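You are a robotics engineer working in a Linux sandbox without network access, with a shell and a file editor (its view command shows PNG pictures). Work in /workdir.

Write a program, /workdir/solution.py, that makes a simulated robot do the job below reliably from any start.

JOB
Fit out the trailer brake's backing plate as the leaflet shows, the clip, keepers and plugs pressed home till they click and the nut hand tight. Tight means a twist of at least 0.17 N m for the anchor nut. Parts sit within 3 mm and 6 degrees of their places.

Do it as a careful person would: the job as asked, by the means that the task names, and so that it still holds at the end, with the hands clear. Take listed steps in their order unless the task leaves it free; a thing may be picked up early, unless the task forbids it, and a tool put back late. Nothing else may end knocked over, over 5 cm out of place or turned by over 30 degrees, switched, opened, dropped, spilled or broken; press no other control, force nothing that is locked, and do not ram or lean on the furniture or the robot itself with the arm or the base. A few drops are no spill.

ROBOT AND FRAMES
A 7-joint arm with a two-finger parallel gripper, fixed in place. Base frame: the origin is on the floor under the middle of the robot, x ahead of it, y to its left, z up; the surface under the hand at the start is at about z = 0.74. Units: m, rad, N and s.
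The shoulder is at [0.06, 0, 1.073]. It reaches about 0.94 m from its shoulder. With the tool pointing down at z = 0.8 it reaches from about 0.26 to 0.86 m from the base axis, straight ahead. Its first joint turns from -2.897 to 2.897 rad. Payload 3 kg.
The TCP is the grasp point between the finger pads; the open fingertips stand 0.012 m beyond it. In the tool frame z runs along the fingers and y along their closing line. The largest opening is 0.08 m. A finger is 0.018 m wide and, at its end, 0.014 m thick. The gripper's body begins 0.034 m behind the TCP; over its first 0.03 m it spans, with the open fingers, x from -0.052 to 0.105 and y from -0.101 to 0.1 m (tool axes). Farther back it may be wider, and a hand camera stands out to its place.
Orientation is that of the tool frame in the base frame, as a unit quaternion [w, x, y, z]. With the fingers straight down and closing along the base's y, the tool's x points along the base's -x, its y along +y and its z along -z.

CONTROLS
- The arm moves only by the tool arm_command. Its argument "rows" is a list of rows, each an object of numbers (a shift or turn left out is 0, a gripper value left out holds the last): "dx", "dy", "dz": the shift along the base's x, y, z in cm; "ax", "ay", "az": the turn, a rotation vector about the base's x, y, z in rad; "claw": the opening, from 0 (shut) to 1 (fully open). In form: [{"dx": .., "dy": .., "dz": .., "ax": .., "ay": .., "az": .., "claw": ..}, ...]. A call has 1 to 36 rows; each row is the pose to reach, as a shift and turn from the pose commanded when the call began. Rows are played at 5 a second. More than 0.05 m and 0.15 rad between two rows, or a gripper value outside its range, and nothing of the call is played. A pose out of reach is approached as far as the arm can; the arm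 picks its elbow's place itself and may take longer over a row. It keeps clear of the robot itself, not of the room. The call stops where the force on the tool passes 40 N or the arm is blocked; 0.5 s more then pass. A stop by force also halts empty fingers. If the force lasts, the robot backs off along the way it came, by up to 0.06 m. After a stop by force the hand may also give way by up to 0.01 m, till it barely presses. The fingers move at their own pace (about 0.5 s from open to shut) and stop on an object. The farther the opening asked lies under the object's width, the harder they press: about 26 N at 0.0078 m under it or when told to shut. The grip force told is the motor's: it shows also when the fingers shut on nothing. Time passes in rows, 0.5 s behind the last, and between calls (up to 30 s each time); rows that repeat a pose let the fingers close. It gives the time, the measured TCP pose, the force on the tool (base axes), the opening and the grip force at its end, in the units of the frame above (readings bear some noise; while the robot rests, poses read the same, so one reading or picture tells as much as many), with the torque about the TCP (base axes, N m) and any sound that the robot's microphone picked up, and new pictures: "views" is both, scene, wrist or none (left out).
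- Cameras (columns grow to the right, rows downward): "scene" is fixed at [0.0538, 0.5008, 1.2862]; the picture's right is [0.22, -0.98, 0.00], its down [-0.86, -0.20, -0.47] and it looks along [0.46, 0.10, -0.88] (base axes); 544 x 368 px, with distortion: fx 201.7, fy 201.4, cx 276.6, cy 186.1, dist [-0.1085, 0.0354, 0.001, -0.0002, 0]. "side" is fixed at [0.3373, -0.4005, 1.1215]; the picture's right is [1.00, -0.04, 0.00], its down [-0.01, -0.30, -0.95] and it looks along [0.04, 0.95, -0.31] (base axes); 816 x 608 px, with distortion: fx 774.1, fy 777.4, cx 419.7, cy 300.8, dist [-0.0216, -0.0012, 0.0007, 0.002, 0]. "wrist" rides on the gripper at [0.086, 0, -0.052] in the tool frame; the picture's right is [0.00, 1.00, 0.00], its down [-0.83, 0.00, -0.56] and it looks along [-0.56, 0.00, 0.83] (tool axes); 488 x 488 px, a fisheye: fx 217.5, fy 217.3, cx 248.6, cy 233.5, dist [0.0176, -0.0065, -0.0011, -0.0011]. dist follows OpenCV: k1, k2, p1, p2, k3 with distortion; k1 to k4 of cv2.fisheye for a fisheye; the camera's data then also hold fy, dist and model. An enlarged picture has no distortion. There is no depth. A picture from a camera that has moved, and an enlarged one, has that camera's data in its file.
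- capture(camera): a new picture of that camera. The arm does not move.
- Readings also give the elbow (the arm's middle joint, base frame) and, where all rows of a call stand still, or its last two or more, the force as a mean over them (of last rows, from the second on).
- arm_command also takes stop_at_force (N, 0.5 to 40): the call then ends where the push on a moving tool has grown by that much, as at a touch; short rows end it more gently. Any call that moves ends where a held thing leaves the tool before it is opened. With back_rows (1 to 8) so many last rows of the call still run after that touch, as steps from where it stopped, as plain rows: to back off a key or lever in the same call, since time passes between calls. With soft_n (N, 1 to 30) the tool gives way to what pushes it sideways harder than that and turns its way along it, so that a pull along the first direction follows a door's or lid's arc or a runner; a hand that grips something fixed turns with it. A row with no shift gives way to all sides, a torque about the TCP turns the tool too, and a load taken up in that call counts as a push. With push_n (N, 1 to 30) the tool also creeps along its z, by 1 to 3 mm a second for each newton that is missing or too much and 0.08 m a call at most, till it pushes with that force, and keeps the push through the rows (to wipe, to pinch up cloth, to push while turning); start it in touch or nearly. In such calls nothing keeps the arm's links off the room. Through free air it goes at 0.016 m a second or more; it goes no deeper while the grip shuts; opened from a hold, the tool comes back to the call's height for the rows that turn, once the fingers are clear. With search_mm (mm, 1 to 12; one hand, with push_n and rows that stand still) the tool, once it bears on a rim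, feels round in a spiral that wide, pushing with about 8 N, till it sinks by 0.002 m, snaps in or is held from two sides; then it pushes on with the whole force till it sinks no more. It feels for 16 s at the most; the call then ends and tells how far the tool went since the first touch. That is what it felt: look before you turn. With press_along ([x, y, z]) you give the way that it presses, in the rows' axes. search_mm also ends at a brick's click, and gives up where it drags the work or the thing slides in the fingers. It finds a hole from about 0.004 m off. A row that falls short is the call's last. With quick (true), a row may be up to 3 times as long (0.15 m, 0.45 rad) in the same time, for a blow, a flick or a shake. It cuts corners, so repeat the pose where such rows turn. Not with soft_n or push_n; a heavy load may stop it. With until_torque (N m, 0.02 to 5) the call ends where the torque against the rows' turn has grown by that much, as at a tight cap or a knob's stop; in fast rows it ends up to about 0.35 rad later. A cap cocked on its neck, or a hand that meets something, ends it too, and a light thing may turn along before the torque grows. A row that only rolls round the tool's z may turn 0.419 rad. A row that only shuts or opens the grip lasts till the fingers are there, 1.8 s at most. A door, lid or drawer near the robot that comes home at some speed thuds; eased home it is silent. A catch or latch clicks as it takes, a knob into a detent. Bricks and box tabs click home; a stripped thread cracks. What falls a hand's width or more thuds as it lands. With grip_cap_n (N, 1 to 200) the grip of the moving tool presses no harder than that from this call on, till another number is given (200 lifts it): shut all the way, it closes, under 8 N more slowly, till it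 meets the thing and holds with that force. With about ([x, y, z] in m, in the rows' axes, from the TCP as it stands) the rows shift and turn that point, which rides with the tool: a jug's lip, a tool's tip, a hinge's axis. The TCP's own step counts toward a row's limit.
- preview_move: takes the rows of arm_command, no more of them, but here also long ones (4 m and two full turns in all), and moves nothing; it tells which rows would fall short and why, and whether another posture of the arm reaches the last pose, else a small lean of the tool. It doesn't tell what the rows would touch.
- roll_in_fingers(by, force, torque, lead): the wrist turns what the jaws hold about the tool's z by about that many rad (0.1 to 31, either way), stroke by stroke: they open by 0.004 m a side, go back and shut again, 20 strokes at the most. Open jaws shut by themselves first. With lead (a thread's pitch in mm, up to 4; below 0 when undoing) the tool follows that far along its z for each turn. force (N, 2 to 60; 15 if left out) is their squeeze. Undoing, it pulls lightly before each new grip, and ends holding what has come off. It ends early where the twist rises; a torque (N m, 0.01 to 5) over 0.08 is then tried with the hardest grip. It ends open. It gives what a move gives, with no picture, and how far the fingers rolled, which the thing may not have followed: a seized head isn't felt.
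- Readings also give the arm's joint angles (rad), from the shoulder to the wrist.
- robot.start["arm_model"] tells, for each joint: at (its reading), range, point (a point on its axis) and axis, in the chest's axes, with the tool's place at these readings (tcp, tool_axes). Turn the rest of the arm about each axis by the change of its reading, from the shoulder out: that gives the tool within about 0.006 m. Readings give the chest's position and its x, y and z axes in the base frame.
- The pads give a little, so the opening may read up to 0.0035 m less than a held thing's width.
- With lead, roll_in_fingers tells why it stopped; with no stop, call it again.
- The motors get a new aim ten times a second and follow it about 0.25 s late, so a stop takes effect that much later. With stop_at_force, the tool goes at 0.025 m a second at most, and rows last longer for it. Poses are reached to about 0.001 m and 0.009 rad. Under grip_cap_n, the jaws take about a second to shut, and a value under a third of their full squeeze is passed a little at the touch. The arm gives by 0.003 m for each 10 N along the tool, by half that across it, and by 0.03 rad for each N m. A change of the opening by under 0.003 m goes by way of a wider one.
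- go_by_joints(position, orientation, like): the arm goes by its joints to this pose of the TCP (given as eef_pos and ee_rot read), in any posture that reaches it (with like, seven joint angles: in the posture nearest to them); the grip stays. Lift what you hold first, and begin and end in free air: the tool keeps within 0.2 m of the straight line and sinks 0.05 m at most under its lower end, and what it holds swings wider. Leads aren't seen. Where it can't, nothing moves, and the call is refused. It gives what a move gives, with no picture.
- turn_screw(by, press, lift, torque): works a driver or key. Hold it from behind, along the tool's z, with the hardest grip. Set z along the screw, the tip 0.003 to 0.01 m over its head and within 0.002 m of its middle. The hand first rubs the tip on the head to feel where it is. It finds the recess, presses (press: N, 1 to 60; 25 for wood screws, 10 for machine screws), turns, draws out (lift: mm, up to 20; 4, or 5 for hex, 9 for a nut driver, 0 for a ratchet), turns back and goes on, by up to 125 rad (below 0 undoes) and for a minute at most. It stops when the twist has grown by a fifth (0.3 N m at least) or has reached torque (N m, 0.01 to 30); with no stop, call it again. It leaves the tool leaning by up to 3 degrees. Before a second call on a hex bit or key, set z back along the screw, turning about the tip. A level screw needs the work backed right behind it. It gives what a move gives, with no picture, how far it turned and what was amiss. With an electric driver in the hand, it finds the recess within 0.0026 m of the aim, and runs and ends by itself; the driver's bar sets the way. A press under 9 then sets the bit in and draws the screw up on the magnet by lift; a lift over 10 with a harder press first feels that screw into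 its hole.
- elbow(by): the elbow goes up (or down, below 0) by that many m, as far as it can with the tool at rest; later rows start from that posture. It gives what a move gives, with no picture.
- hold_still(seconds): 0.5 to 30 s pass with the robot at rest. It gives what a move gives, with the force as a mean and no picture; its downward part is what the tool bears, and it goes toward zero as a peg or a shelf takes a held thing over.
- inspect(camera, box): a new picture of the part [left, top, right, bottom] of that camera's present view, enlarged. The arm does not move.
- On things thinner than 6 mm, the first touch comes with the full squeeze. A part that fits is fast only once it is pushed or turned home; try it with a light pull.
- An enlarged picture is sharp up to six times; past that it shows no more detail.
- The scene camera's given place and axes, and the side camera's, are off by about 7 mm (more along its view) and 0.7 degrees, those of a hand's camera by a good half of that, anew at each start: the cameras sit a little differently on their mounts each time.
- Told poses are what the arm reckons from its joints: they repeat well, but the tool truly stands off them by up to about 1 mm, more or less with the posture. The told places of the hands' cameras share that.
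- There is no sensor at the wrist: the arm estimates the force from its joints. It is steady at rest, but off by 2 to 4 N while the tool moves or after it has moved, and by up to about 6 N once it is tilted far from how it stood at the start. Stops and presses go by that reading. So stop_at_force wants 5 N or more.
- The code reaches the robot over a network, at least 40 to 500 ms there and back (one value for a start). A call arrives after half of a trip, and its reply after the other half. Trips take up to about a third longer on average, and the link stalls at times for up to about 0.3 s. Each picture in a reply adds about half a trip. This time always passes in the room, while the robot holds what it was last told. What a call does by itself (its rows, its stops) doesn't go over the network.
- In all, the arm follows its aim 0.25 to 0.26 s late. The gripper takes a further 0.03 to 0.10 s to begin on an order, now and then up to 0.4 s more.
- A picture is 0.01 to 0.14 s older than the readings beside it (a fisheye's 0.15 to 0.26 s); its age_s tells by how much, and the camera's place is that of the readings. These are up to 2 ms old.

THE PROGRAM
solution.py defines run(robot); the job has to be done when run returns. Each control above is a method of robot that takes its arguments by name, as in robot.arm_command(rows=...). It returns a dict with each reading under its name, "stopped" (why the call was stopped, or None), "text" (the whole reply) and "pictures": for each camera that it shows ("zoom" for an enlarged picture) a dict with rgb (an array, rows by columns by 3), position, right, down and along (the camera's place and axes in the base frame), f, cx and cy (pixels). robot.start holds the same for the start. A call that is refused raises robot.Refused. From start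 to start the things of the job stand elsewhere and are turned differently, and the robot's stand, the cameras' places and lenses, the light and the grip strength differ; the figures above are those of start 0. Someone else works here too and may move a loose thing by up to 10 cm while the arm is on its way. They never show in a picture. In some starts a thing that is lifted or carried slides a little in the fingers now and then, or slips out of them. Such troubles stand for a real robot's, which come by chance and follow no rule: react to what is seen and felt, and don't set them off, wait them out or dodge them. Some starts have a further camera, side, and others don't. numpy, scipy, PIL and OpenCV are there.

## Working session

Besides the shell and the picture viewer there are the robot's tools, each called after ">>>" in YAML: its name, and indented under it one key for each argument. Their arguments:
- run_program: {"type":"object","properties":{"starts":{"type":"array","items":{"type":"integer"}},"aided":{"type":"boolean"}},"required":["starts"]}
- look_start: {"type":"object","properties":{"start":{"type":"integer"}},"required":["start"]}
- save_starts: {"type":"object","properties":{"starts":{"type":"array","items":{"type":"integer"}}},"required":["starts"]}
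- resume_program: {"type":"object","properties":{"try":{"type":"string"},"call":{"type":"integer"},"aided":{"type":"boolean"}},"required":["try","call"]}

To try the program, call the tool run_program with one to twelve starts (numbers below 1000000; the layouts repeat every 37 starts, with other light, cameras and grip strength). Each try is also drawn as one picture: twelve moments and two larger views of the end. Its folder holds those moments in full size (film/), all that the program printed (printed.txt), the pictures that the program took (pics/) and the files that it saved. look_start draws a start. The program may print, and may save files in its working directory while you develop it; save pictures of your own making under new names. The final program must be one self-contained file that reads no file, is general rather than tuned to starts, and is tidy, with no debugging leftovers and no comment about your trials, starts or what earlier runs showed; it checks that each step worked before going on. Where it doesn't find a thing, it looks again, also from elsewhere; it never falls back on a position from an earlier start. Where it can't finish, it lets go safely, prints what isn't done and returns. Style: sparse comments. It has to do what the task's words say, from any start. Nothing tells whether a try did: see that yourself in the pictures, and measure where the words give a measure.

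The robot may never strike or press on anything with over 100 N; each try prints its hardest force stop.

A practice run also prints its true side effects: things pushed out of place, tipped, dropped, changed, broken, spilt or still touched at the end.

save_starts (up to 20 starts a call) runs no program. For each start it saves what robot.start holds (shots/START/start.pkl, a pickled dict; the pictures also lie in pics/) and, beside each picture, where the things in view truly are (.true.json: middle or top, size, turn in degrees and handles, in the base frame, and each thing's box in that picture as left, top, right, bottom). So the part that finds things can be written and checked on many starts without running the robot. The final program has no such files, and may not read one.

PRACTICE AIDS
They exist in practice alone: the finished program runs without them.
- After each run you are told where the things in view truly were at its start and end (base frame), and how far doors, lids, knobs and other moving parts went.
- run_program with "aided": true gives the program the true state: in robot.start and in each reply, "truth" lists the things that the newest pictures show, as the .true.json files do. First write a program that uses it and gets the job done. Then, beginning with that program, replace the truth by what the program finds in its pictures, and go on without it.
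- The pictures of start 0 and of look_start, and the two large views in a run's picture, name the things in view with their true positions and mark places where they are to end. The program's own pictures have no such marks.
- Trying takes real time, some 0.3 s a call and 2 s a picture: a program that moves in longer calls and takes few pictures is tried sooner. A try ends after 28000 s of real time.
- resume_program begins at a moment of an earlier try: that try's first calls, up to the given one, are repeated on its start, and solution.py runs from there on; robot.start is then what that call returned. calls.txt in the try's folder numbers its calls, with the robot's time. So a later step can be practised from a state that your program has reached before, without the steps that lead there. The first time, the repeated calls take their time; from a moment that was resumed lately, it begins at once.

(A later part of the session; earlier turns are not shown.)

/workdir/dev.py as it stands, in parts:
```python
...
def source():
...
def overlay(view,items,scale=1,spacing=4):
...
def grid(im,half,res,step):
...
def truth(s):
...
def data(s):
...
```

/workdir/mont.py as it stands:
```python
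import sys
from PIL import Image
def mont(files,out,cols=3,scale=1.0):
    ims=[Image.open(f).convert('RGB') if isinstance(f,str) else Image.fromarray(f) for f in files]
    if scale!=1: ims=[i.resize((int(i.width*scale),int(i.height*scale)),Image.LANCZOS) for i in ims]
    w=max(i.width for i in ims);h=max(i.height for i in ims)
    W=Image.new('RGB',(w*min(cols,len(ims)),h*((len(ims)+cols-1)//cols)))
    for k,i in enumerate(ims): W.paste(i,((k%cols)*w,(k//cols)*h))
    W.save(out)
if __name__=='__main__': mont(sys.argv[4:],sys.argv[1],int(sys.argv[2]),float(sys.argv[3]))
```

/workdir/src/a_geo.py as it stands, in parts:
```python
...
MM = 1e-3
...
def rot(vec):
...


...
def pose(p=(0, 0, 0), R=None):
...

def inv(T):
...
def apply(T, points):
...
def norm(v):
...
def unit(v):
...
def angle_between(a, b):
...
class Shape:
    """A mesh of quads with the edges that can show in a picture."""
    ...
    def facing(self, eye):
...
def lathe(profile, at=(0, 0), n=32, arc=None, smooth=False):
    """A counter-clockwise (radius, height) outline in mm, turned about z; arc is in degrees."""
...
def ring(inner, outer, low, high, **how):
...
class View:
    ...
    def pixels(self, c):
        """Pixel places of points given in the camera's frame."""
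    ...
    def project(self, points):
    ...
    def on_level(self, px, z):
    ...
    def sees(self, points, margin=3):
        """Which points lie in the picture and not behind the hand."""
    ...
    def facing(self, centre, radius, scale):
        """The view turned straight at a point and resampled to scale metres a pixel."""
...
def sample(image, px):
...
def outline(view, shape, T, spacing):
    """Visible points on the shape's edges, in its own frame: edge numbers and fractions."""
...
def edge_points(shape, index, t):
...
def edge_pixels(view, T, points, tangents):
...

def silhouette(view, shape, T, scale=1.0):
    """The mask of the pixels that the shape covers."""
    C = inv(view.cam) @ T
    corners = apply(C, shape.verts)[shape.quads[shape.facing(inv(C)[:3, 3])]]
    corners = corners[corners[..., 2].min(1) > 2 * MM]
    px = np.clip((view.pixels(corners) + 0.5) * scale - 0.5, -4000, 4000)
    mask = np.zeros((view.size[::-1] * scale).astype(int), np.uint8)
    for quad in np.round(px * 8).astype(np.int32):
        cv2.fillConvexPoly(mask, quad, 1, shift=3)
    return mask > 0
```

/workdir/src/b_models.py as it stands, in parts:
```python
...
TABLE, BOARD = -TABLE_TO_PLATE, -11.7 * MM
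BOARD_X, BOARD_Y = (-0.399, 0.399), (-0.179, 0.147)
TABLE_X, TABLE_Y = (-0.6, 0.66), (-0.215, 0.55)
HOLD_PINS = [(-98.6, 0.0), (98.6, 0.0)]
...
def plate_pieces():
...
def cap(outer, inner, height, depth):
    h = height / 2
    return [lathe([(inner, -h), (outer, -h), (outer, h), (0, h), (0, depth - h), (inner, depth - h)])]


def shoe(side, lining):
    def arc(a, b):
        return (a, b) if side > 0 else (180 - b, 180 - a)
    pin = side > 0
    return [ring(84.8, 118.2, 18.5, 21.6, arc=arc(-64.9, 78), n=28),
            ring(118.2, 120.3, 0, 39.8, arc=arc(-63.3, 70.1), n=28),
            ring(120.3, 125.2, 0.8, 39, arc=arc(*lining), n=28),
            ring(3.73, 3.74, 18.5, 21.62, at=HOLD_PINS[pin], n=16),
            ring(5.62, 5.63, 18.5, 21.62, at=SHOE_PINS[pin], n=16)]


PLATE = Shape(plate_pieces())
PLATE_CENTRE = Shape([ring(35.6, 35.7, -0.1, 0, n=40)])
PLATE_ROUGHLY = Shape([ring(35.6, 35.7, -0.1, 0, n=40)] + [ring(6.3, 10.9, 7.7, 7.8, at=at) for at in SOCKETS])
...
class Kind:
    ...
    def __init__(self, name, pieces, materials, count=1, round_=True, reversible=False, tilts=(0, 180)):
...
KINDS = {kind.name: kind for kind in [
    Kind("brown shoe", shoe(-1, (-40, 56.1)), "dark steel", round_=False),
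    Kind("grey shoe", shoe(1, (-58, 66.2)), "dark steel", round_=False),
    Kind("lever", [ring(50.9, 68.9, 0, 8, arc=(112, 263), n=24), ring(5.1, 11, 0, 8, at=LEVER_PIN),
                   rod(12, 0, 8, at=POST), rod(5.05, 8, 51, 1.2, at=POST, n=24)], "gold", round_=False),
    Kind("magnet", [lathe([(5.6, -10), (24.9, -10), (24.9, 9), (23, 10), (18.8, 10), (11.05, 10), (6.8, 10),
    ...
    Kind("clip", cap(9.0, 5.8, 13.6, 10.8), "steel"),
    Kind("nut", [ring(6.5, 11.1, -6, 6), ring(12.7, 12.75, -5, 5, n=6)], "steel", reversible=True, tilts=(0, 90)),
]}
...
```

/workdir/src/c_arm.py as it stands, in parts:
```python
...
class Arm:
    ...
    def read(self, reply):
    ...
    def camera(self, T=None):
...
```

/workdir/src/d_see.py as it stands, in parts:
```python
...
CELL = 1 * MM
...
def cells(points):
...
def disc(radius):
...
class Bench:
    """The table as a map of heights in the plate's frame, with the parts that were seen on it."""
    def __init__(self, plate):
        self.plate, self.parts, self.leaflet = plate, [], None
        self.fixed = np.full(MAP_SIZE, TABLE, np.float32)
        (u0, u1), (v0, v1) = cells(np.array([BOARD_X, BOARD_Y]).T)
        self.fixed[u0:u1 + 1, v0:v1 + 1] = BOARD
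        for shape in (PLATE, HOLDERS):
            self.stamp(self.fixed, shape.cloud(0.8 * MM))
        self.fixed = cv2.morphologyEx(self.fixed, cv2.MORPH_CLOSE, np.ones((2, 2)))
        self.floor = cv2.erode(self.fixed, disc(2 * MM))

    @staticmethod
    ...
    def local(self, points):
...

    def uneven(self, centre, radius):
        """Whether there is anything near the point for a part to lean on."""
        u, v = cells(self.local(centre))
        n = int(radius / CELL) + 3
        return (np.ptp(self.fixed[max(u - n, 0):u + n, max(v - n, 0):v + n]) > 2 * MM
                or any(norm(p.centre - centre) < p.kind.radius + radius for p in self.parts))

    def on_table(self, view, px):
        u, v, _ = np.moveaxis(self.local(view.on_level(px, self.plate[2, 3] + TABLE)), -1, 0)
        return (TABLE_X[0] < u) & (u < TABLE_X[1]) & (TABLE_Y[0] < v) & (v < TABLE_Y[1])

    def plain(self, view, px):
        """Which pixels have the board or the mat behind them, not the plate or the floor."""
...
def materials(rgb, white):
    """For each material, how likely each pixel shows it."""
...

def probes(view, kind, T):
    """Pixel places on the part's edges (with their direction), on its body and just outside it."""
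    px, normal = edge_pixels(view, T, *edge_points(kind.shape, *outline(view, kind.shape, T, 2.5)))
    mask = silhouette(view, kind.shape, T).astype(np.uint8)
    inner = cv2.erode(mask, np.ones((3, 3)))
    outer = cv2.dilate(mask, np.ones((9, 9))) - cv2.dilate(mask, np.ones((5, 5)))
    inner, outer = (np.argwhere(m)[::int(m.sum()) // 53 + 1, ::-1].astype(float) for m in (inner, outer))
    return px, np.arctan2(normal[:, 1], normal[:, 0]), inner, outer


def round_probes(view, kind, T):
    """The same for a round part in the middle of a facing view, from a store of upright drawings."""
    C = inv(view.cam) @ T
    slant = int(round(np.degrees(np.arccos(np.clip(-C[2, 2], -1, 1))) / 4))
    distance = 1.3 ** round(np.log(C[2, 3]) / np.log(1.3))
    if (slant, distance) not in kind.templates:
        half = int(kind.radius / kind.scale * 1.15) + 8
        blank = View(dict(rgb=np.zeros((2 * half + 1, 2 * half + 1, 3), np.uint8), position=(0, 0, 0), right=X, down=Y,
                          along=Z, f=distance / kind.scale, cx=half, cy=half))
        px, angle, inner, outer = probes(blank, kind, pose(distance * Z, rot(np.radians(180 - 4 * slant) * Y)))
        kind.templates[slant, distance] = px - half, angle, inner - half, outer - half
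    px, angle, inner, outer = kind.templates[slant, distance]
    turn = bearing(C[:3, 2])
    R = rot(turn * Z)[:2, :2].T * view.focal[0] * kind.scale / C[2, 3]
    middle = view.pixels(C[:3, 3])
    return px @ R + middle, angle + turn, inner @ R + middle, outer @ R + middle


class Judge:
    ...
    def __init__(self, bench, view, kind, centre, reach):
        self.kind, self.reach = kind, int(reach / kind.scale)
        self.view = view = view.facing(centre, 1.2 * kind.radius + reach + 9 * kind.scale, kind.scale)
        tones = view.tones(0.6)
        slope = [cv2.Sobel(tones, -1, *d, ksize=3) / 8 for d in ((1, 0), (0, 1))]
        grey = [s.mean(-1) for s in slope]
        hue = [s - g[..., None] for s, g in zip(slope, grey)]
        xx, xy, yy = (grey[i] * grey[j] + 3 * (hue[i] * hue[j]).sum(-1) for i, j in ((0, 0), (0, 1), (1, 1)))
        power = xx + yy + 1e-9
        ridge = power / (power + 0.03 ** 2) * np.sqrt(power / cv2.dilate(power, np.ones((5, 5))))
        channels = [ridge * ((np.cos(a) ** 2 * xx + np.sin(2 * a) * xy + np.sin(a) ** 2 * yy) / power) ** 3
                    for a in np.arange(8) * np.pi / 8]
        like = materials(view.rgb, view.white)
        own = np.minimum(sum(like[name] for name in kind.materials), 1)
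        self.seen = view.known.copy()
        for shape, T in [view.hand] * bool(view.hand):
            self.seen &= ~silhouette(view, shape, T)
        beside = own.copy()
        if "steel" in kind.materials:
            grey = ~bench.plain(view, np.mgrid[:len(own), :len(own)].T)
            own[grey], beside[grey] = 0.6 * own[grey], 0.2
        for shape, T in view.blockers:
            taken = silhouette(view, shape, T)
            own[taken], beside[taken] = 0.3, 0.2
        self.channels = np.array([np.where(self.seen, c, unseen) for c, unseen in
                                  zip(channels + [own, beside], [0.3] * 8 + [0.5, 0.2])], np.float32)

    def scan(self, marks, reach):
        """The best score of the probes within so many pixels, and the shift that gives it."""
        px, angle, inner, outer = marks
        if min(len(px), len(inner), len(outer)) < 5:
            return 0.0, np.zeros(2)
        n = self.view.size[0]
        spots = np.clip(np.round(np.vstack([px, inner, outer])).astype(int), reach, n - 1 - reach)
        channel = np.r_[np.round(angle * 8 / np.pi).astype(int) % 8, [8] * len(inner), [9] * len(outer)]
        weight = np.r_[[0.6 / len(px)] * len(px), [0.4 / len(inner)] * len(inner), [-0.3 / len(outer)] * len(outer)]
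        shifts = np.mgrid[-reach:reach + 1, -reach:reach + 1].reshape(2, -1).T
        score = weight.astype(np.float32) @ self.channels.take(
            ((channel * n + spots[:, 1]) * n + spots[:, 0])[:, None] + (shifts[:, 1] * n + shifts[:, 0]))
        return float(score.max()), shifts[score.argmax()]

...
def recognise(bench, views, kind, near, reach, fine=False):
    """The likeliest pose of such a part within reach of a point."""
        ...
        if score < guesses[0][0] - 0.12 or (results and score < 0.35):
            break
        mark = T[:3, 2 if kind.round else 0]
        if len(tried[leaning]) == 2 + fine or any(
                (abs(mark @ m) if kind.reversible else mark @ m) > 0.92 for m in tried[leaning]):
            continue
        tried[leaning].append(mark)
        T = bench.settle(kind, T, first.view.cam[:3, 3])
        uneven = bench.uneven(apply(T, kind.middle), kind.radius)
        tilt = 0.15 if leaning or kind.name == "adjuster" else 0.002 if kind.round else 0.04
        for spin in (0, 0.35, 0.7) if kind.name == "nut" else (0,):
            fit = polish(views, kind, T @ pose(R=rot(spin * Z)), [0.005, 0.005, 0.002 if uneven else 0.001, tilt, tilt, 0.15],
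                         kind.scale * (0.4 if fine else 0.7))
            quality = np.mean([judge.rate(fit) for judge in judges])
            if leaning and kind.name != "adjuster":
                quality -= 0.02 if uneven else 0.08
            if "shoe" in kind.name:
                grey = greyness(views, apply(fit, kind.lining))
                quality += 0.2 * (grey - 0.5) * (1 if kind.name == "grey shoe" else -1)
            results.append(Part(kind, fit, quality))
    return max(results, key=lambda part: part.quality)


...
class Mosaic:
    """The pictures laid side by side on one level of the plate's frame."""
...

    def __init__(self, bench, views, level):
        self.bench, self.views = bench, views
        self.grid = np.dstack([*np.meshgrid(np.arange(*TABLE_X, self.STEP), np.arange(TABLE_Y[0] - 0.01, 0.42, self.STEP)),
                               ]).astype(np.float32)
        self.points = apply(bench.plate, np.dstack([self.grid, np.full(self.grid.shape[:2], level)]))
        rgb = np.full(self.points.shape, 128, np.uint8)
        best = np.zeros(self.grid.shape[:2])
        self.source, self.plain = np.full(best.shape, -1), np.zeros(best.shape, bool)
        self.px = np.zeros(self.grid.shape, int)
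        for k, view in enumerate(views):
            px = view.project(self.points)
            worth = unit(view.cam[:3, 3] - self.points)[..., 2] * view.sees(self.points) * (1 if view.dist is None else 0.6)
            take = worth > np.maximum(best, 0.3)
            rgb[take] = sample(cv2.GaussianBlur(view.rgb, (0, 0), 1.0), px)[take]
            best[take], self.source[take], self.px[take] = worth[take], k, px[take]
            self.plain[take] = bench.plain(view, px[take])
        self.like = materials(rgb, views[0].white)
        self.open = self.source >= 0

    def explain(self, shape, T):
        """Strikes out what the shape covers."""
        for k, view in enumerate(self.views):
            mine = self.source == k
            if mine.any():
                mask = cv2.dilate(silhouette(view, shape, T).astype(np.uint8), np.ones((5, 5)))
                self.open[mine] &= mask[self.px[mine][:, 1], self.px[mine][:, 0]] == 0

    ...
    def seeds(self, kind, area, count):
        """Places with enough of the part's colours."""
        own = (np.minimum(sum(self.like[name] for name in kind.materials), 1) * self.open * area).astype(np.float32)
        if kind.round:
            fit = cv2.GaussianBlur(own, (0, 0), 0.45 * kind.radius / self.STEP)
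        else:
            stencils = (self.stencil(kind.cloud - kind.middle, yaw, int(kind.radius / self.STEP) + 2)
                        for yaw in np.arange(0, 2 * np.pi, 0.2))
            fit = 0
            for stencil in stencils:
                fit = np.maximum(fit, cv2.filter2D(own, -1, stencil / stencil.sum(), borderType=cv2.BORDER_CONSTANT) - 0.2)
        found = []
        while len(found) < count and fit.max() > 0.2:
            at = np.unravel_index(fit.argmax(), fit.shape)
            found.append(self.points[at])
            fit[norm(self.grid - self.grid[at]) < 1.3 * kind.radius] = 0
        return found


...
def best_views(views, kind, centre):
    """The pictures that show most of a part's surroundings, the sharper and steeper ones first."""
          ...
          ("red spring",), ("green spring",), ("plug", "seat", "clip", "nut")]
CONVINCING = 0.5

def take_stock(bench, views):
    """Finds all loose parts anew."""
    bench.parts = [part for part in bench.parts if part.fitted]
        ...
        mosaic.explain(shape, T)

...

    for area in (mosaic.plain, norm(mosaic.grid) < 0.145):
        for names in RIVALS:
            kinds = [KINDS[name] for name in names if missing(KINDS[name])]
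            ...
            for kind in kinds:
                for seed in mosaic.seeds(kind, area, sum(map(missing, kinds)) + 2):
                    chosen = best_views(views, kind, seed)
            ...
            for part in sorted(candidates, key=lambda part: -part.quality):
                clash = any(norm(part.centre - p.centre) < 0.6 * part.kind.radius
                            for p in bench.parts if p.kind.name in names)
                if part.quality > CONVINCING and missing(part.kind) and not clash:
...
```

View /workdir/tmp/a.png

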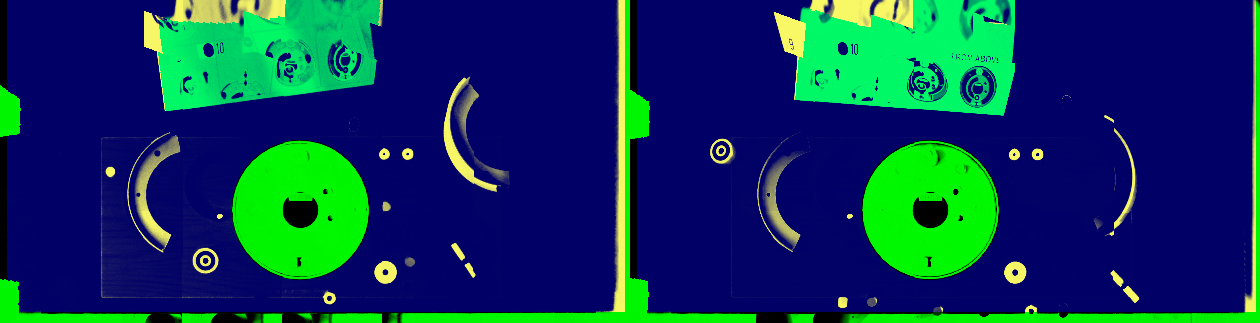

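```bash
cd /workdir && rm -f tmp/*.png && python3 - <<'E'
s=open('src/d_see.py').read()
a=s.index("    def __init__(self, bench, views, level):"); b=s.index("    def explain(")
s=s[:a]+'''    def __init__(self, bench, views, level):
        self.views = [view for view in views if view.dist is None]
        self.grid = np.dstack(np.meshgrid(np.arange(*TABLE_X, self.STEP), np.arange(TABLE_Y[0] - 0.02, 0.4, self.STEP)))
        self.points = apply(bench.plate, np.dstack([self.grid, np.full(self.grid.shape[:2], level)]))
        rgb = np.full(self.points.shape, 128, np.uint8)
        best = np.zeros(self.grid.shape[:2])
        self.source, self.plain = np.full(best.shape, -1), np.zeros(best.shape, bool)
        self.px = np.zeros(self.grid.shape, int)
        for k, view in enumerate(self.views):
            u = bench.local(view.on_level(view.size * np.array([[0, 0], [0, 1], [1, 0], [1, 1]]), self.points[0, 0, 2]))[:, 0]
            strip = np.s_[:, slice(*np.searchsorted(self.grid[0, :, 0], [u.min(), u.max()]))]
            points = self.points[strip]
            if not points.size:
                continue
            px = view.project(points)
            worth = unit(view.cam[:3, 3] - points)[..., 2] * view.sees(points)
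            take = worth > best[strip]
            rgb[strip][take] = sample(cv2.GaussianBlur(view.rgb, (0, 0), 1.0), px)[take]
            best[strip][take], self.source[strip][take], self.px[strip][take] = worth[take], k, px[take]
            self.plain[strip][take] = bench.plain(view, px[take])
        self.like = materials(rgb, views[0].white)
        self.open = self.source >= 0

'''+s[b:]
s=s.replace('''            fit = cv2.GaussianBlur(own, (0, 0), 0.45 * kind.radius / self.STEP)
''','''            fit = np.subtract(*(cv2.GaussianBlur(own, (0, 0), k * kind.radius / self.STEP) for k in (0.45, 1.3)))
''')
s=s.replace("borderType=cv2.BORDER_CONSTANT) - 0.2)","borderType=cv2.BORDER_CONSTANT) - 0.3)").replace("fit.max() > 0.2:","fit.max() > 0.1:")
s=s.replace("for yaw in np.arange(0, 2 * np.pi, 0.2))","for yaw in np.arange(0, 2 * np.pi, 0.25))")
s=s.replace("for seed in mosaic.seeds(kind, area, sum(map(missing, kinds)) + 2):","for seed in mosaic.seeds(kind, area, sum(map(missing, kinds)) + (2 if kind.round else 0)):")
open('src/d_see.py','w').write(s)
s=open('src/b_models.py').read()
s=s.replace("TABLE_X, TABLE_Y = (-0.6, 0.66)","TABLE_X, TABLE_Y = (-0.58, 0.62)")
open('src/b_models.py','w').write(s)
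E
python3 - <<'E'
from dev import *
from sol import *
for s in (0,3,13,24):
    d=data(s); bench=Bench(d['P']); m=Mosaic(bench,d['survey'],TABLE)
    mat=m.like['mat'][:14]; print(s,[round(m.grid[14,0,1]-0.001-np.median(mat[:,a:a+60].sum(0))*0.002,4) for a in (80,200,320,440)])
E
time python3 t7.py 0 3 13 24
```

```text
0 [np.float64(-0.2174), np.float64(-0.2177), np.float64(-0.2176), np.float64(-0.2164)]
3 [np.float64(-0.2178), np.float64(-0.2194), np.float64(-0.2179), np.float64(-0.2177)]
13 [np.float64(-0.2178), np.float64(-0.2183), np.float64(-0.2177), np.float64(-0.2162)]
24 [np.float64(-0.2181), np.float64(-0.2179), np.float64(-0.2177), np.float64(-0.2177)]
== 0 17 leaflet [-0.064  0.253] -15 1.1 9.7 minq [('nut', np.float64(0.54)), ('lever', np.float64(0.63)), ('clip', np.float64(0.63))]
   MISSING clip [-0.147 -0.206 -0.013] 180
   extra [('clip', np.float64(0.63), [0.216, 0.108, 0.007], 39), ('nut', np.float64(0.54), [0.277, -0.187, -0.01], 28)]
== 3 17 leaflet [0.034 0.241] -1 1.1 9.2 minq [('plug', np.float64(0.51)), ('nut', np.float64(0.53)), ('adjuster', np.float64(0.64))]
   off seat 0.77 [ 0.5 -1.7  3.9] 25 0
   off keeper 0.86 [ 0.1 -0.3  1.7] 14 0
   MISSING plug [ 0.05  -0.214 -0.012] 180
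   extra [('nut', np.float64(0.53), [0.192, -0.203, -0.015], 0), ('plug', np.float64(0.51), [0.06, -0.015, 0.017], 180)]
== 13 17 leaflet [-0.058  0.235] 7 1.0 8.6 minq [('nut', np.float64(0.64)), ('adjuster', np.float64(0.65)), ('plug', np.float64(0.67))]
   off clip 0.77 [1.1 0.2 1.4] 13 0
   extra [('nut', np.float64(0.64), [0.058, -0.175, -0.002], 28)]
== 24 17 leaflet [-0.056  0.213] -5 0.9 7.7 minq [('nut', np.float64(0.51)), ('adjuster', np.float64(0.6)), ('plug', np.float64(0.71))]
   off adjuster 0.6 [ 0.3 -0.7  0. ] 1 25
   off keeper 0.73 [0.2 0.2 2.9] 14 0
   extra [('nut', np.float64(0.51), [0.2, -0.207, -0.015], 0)]
real	0m35.931s
user	0m42.995s
sys	0m0.160s
```

```bash
cd /workdir && rm -f tmp/*.png && python3 - <<'E'
s=open('src/b_models.py').read()
s=s.replace("(-0.215, 0.55)","(-0.217, 0.55)")
s=s.replace('''def shoe(side''','''def hexagon(flats, bore, height):
    r, h = flats / 2, height / 2
    v, q, drawn = lathe([(bore, -h), (r, -h), (r, 1 - h), (r, h - 1), (r, h), (bore, h)], n=24)
    side = np.isin(np.arange(len(v)) % 6, (2, 3))
    v[side, :2] /= np.cos(np.arctan2(v[side, 1], v[side, 0]) % (np.pi / 3) - np.pi / 6)[:, None]
    return [(v, q, lambda a, b: a % 6 in (0, 1, 4, 5) if a // 6 != b // 6 else a % 24 == 2 and b == a + 1)]


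def shoe(side''')
s=s.replace('[ring(6.5, 11.1, -6, 6), ring(12.7, 12.75, -5, 5, n=6)]','hexagon(22.2, 6.5, 12)')
open('src/b_models.py','w').write(s)
s=open('src/d_see.py').read()
a=s.index("    def uneven("); b=s.index("    def on_table(")
s=s[:a]+'''    def bears(self, kind, T):
        """Whether a part at T is borne on all sides of its middle."""
        points, centre = self.local(apply(T, kind.cloud)), self.local(apply(T, kind.middle))
        touch = points[points[:, 2] < self.reach_up[cells(points)] + 1.2 * MM]
        if any(norm(p.centre - apply(T, kind.middle)) < p.kind.radius + kind.radius - 3 * MM for p in self.parts
               if p.kind.round):
            return True
        return len(touch) > 2 and cv2.pointPolygonTest(cv2.convexHull((touch[:, :2] / MM).astype(np.float32)),
                                                       tuple(centre[:2] / MM), True) > -1

'''+s[b:]
s=s.replace("        self.floor = cv2.erode(self.fixed, disc(2 * MM))\n","        self.floor, self.reach_up = cv2.erode(self.fixed, disc(2 * MM)), cv2.dilate(self.fixed, disc(2 * MM))\n")
s=s.replace("        uneven = bench.uneven(apply(T, kind.middle), kind.radius)\n","")
s=s.replace("[0.005, 0.005, 0.002 if uneven else 0.001, tilt, tilt, 0.15]","[0.005, 0.005, 0.002 if leaning else 0.001, tilt, tilt, 0.15]")
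s=s.replace('''            if leaning and kind.name != "adjuster":
                quality -= 0.02 if uneven else 0.08
''','''            quality -= 0.015 * leaning + (0.07 if kind.round and not bench.bears(kind, fit) else 0)
''')
s=s.replace('''any(norm(part.centre - p.centre) < 0.6 * part.kind.radius
''','''any(norm((part.centre - p.centre)[:2]) < (0.015 if part.kind.round else 0.04)
''')
open('src/d_see.py','w').write(s)
E
cat > t8.py <<'E'
from dev import *
from sol import *
ims=[]
for s,n,c in ((0,'nut',(0.277,-0.187,-0.01)),(3,'nut',(0.192,-0.203,-0.015)),(13,'nut',(0.058,-0.175,-0.002)),(24,'nut',(0.2,-0.207,-0.015)),(0,'clip',(-0.147,-0.206,-0.013)),(3,'plug',(0.05,-0.214,-0.012)),(1,'keeper',None),(8,'keeper',None)):
    d=data(s); bench=Bench(d['P']); views=d['survey']+d['fish']; k=KINDS[n]
    c=apply(d['P'],c) if c else [t[1] for t in truth(s) if t[0]==n and (t[2]>0)][0]
    vs=best_views(views,k,c); p=recognise(bench,vs,k,c,0.008); print(s,n,len(vs),round(p.quality,2),round(np.degrees(angle_between(p.T[:3,2],Z))),bench.bears(k,p.T))
    ims.append(overlay(vs[0].facing(c,0.024,0.0001),[(k.shape,p.T)],1,5))
mont(ims,'tmp/a.png',4,1)
E
python3 t8.py
```

```text
0 nut 1 0.61 28 True
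3 nut 1 0.51 37 False
13 nut 1 0.62 0 True
24 nut 1 0.51 0 True
0 clip 1 0.63 0 True
3 plug 1 0.46 180 True
1 keeper 1 0.8 180 True
8 keeper 2 0.74 41 True
```

View /workdir/tmp/a.png

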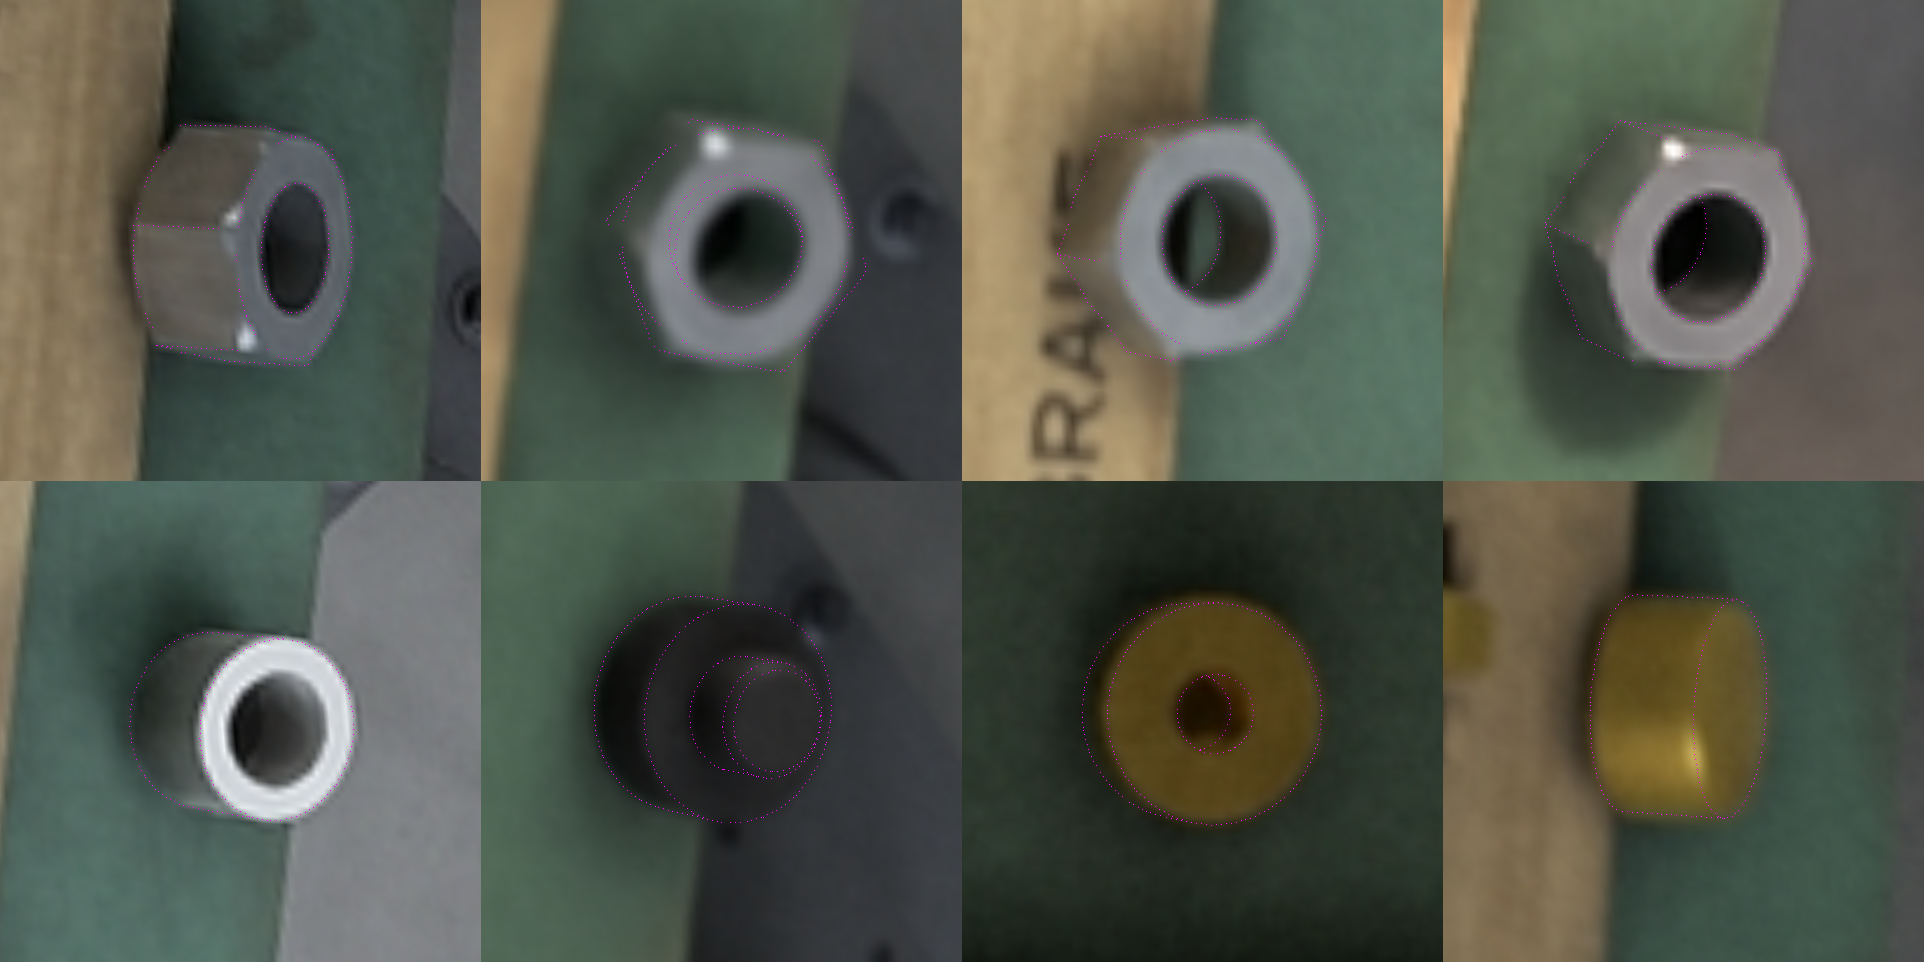

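```bash
cd /workdir && rm -f tmp/*.png && python3 - <<'E'
s=open('src/a_geo.py').read()
a=s.index("def silhouette(")
s=s[:a]+'''def silhouette(view, shape, T, frontal=0.0):
    """The mask of the pixels that the shape covers; with frontal, only by faces turned that much to the camera."""
    C = inv(view.cam) @ T
    eye = inv(C)[:3, 3]
    corners = apply(C, shape.verts)[shape.quads[shape.normals @ eye - shape.offsets > frontal * norm(eye)]]
    corners = corners[corners[..., 2].min(1) > 2 * MM]
    mask = np.zeros(view.size[::-1], np.uint8)
    for quad in np.round(np.clip(view.pixels(corners), -4000, 4000) * 8).astype(np.int32):
        cv2.fillConvexPoly(mask, quad, 1, shift=3)
    return mask > 0
'''
open('src/a_geo.py','w').write(s)

s=open('src/d_see.py').read()
a=s.index("def probes("); b=s.index("def round_probes(")
s=s[:a]+'''def probes(view, kind, T):
    """Pixel places on the part's edges, on its body, just outside it and on its smooth faces; the edges' angles."""
    px, normal = edge_pixels(view, T, *edge_points(kind.shape, *outline(view, kind.shape, T, 2.0)))
    mask = silhouette(view, kind.shape, T).astype(np.uint8)
    lines = np.zeros_like(mask)
    lines[tuple(np.round(px).astype(int).T[::-1])] = 1
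    body = cv2.erode(mask, np.ones((3, 3))) & silhouette(view, kind.shape, T, 0.55)
    outside = cv2.dilate(mask, np.ones((9, 9))) - cv2.dilate(mask, np.ones((5, 5)))
    smooth = mask > cv2.dilate(lines, disc(2 * CELL))
    areas = [np.argwhere(m)[::int(m.sum()) // 61 + 1, ::-1].astype(float) for m in (body, outside, smooth)]
    return [px] + areas, np.arctan2(normal[:, 1], normal[:, 0])


'''+s[b:]
s=s.replace('''        px, angle, inner, outer = probes(blank, kind, pose(distance * Z, rot(np.radians(180 - 4 * slant) * Y)))
        kind.templates[slant, distance] = px - half, angle, inner - half, outer - half
    px, angle, inner, outer = kind.templates[slant, distance]
''','''        groups, angle = probes(blank, kind, pose(distance * Z, rot(np.radians(180 - 4 * slant) * Y)))
        kind.templates[slant, distance] = [px - half for px in groups], angle
    groups, angle = kind.templates[slant, distance]
''')
s=s.replace("    return px @ R + middle, angle + turn, inner @ R + middle, outer @ R + middle","    return [px @ R + middle for px in groups], angle + turn")
s=s.replace("zip(channels + [own, beside], [0.3] * 8 + [0.5, 0.2])]","zip(channels + [own, beside, ridge ** 2], [0.3] * 8 + [0.5, 0.2, 0.1])]")
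a=s.index("        px, angle, inner, outer = marks"); b=s.index("        shifts = np.mgrid")
s=s[:a]+'''        groups, angle = marks
        counts = [len(px) for px in groups]
        if min(counts[:2]) < 5:
            return 0.0, np.zeros(2)
        n = self.view.size[0]
        spots = np.clip(np.round(np.vstack(groups)).astype(int), reach, n - 1 - reach)
        channel = np.r_[np.round(angle * 8 / np.pi).astype(int) % 8, np.repeat([8, 9, 10], counts[1:])]
        weight = np.repeat(np.array([0.65, 0.35, -0.3, -0.3]) / np.maximum(counts, 1), counts)
'''+s[b:]
s=s.replace("CONVINCING = 0.5","CONVINCING = 0.4")
s=s.replace('''    for area in (mosaic.plain, norm(mosaic.grid) < 0.145):
''','''    mosaic.explain(PLATE_FITTINGS, bench.plate)
    for area in (mosaic.plain, norm(mosaic.grid) < 0.145):
''')
open('src/d_see.py','w').write(s)
s=open('src/b_models.py').read()
s=s.replace("PLATE_CENTRE = ","PLATE_FITTINGS = Shape(plate_pieces()[2:])\nPLATE_CENTRE = ")
s=s.replace('''    return [lathe([(inner, -h), (outer, -h), (outer, h), (0, h), (0, depth - h), (inner, depth - h)])]''','''    return [lathe([(inner, -h), (outer, -h), (outer, h - 0.8), (outer - 0.8, h), (0, h), (0, depth - h),
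                   (inner, depth - h)])]''')
open('src/b_models.py','w').write(s)
s=open('t7.py').read()
s=s.replace("round(p.quality,2)","round(float(p.quality),2)")
open('t7.py','w').write(s)
E
export OMP_NUM_THREADS=1 OPENBLAS_NUM_THREADS=1; (python3 t7.py 0 1 3 4 7 8 > tmp/o1.txt & python3 t7.py 10 13 18 23 24 > tmp/o2.txt; wait); cat tmp/o1.txt tmp/o2.txt
```

```text
== 0 17 leaflet [-0.064  0.253] -15 1.2 11.8 minq [('nut', 0.56), ('clip', 0.56), ('adjuster', 0.57)]
   extra [('nut', 0.56, [0.277, -0.188, -0.01], 28)]
== 1 17 leaflet [0.094 0.215] 1 1.2 11.0 minq [('adjuster', 0.45), ('lever', 0.6), ('plug', 0.63)]
   off lever 0.6 [4.2 2.  0.4] 0 0
   off adjuster 0.45 [ 1.2 -1.1 -0.5] 1 11
   extra [('nut', 0.67, [0.193, -0.179, -0.006], 0)]
== 3 17 leaflet [0.034 0.241] -1 1.2 11.7 minq [('plug', 0.5), ('adjuster', 0.51), ('nut', 0.57)]
   extra [('nut', 0.57, [0.193, -0.202, -0.015], 0)]
== 4 17 leaflet [0.08  0.231] -3 1.1 11.5 minq [('adjuster', 0.55), ('lever', 0.6), ('keeper', 0.71)]
   off lever 0.6 [3.1 3.4 2.9] 0 0
   extra [('nut', 0.72, [0.396, -0.06, -0.006], 0)]
== 7 17 leaflet [-0.076  0.181] 2 1.2 12.3 minq [('plug', 0.55), ('plug', 0.6), ('lever', 0.61)]
   off lever 0.61 [ 3.6  2.4 -0.1] 0 0
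   extra [('nut', 0.62, [-0.068, -0.175, -0.006], 0)]
== 8 17 leaflet [-0.076  0.243] 6 1.2 11.0 minq [('adjuster', 0.62), ('green spring', 0.64), ('clip', 0.65)]
   off keeper 0.68 [ 1.3 -0.9 -0.9] 142 40
   extra [('nut', 0.75, [0.27, -0.04, -0.006], 0)]
== 10 17 leaflet [-0.04   0.235] -10 1.2 12.4 minq [('adjuster', 0.55), ('nut', 0.57), ('lever', 0.58)]
   off lever 0.58 [-3.  -3.   0.6] 0 0
   extra [('nut', 0.57, [0.129, -0.192, -0.011], 26)]
== 13 17 leaflet [-0.058  0.235] 7 1.2 11.8 minq [('adjuster', 0.59), ('lever', 0.61), ('nut', 0.66)]
   off lever 0.61 [4.6 1.7 0.3] 0 0
   extra [('nut', 0.66, [0.058, -0.176, -0.006], 0)]
== 18 17 leaflet [0.03  0.225] -15 1.2 11.8 minq [('adjuster', 0.61), ('nut', 0.63), ('clip', 0.64)]
   extra [('nut', 0.63, [-0.048, -0.194, -0.015], 0)]
== 23 17 leaflet [-0.06   0.219] 2 1.2 11.7 minq [('keeper', 0.63), ('adjuster', 0.63), ('plug', 0.65)]
   off adjuster 0.63 [ 0.5  0.4 -0.5] 1 18
   extra [('nut', 0.72, [0.414, -0.003, -0.015], 0)]
== 24 17 leaflet [-0.056  0.213] -5 1.2 11.5 minq [('adjuster', 0.49), ('nut', 0.56), ('magnet', 0.67)]
   off adjuster 0.49 [ 0.3 -0.7 -0. ] 1 25
   extra [('nut', 0.56, [0.199, -0.206, -0.015], 0)]
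```

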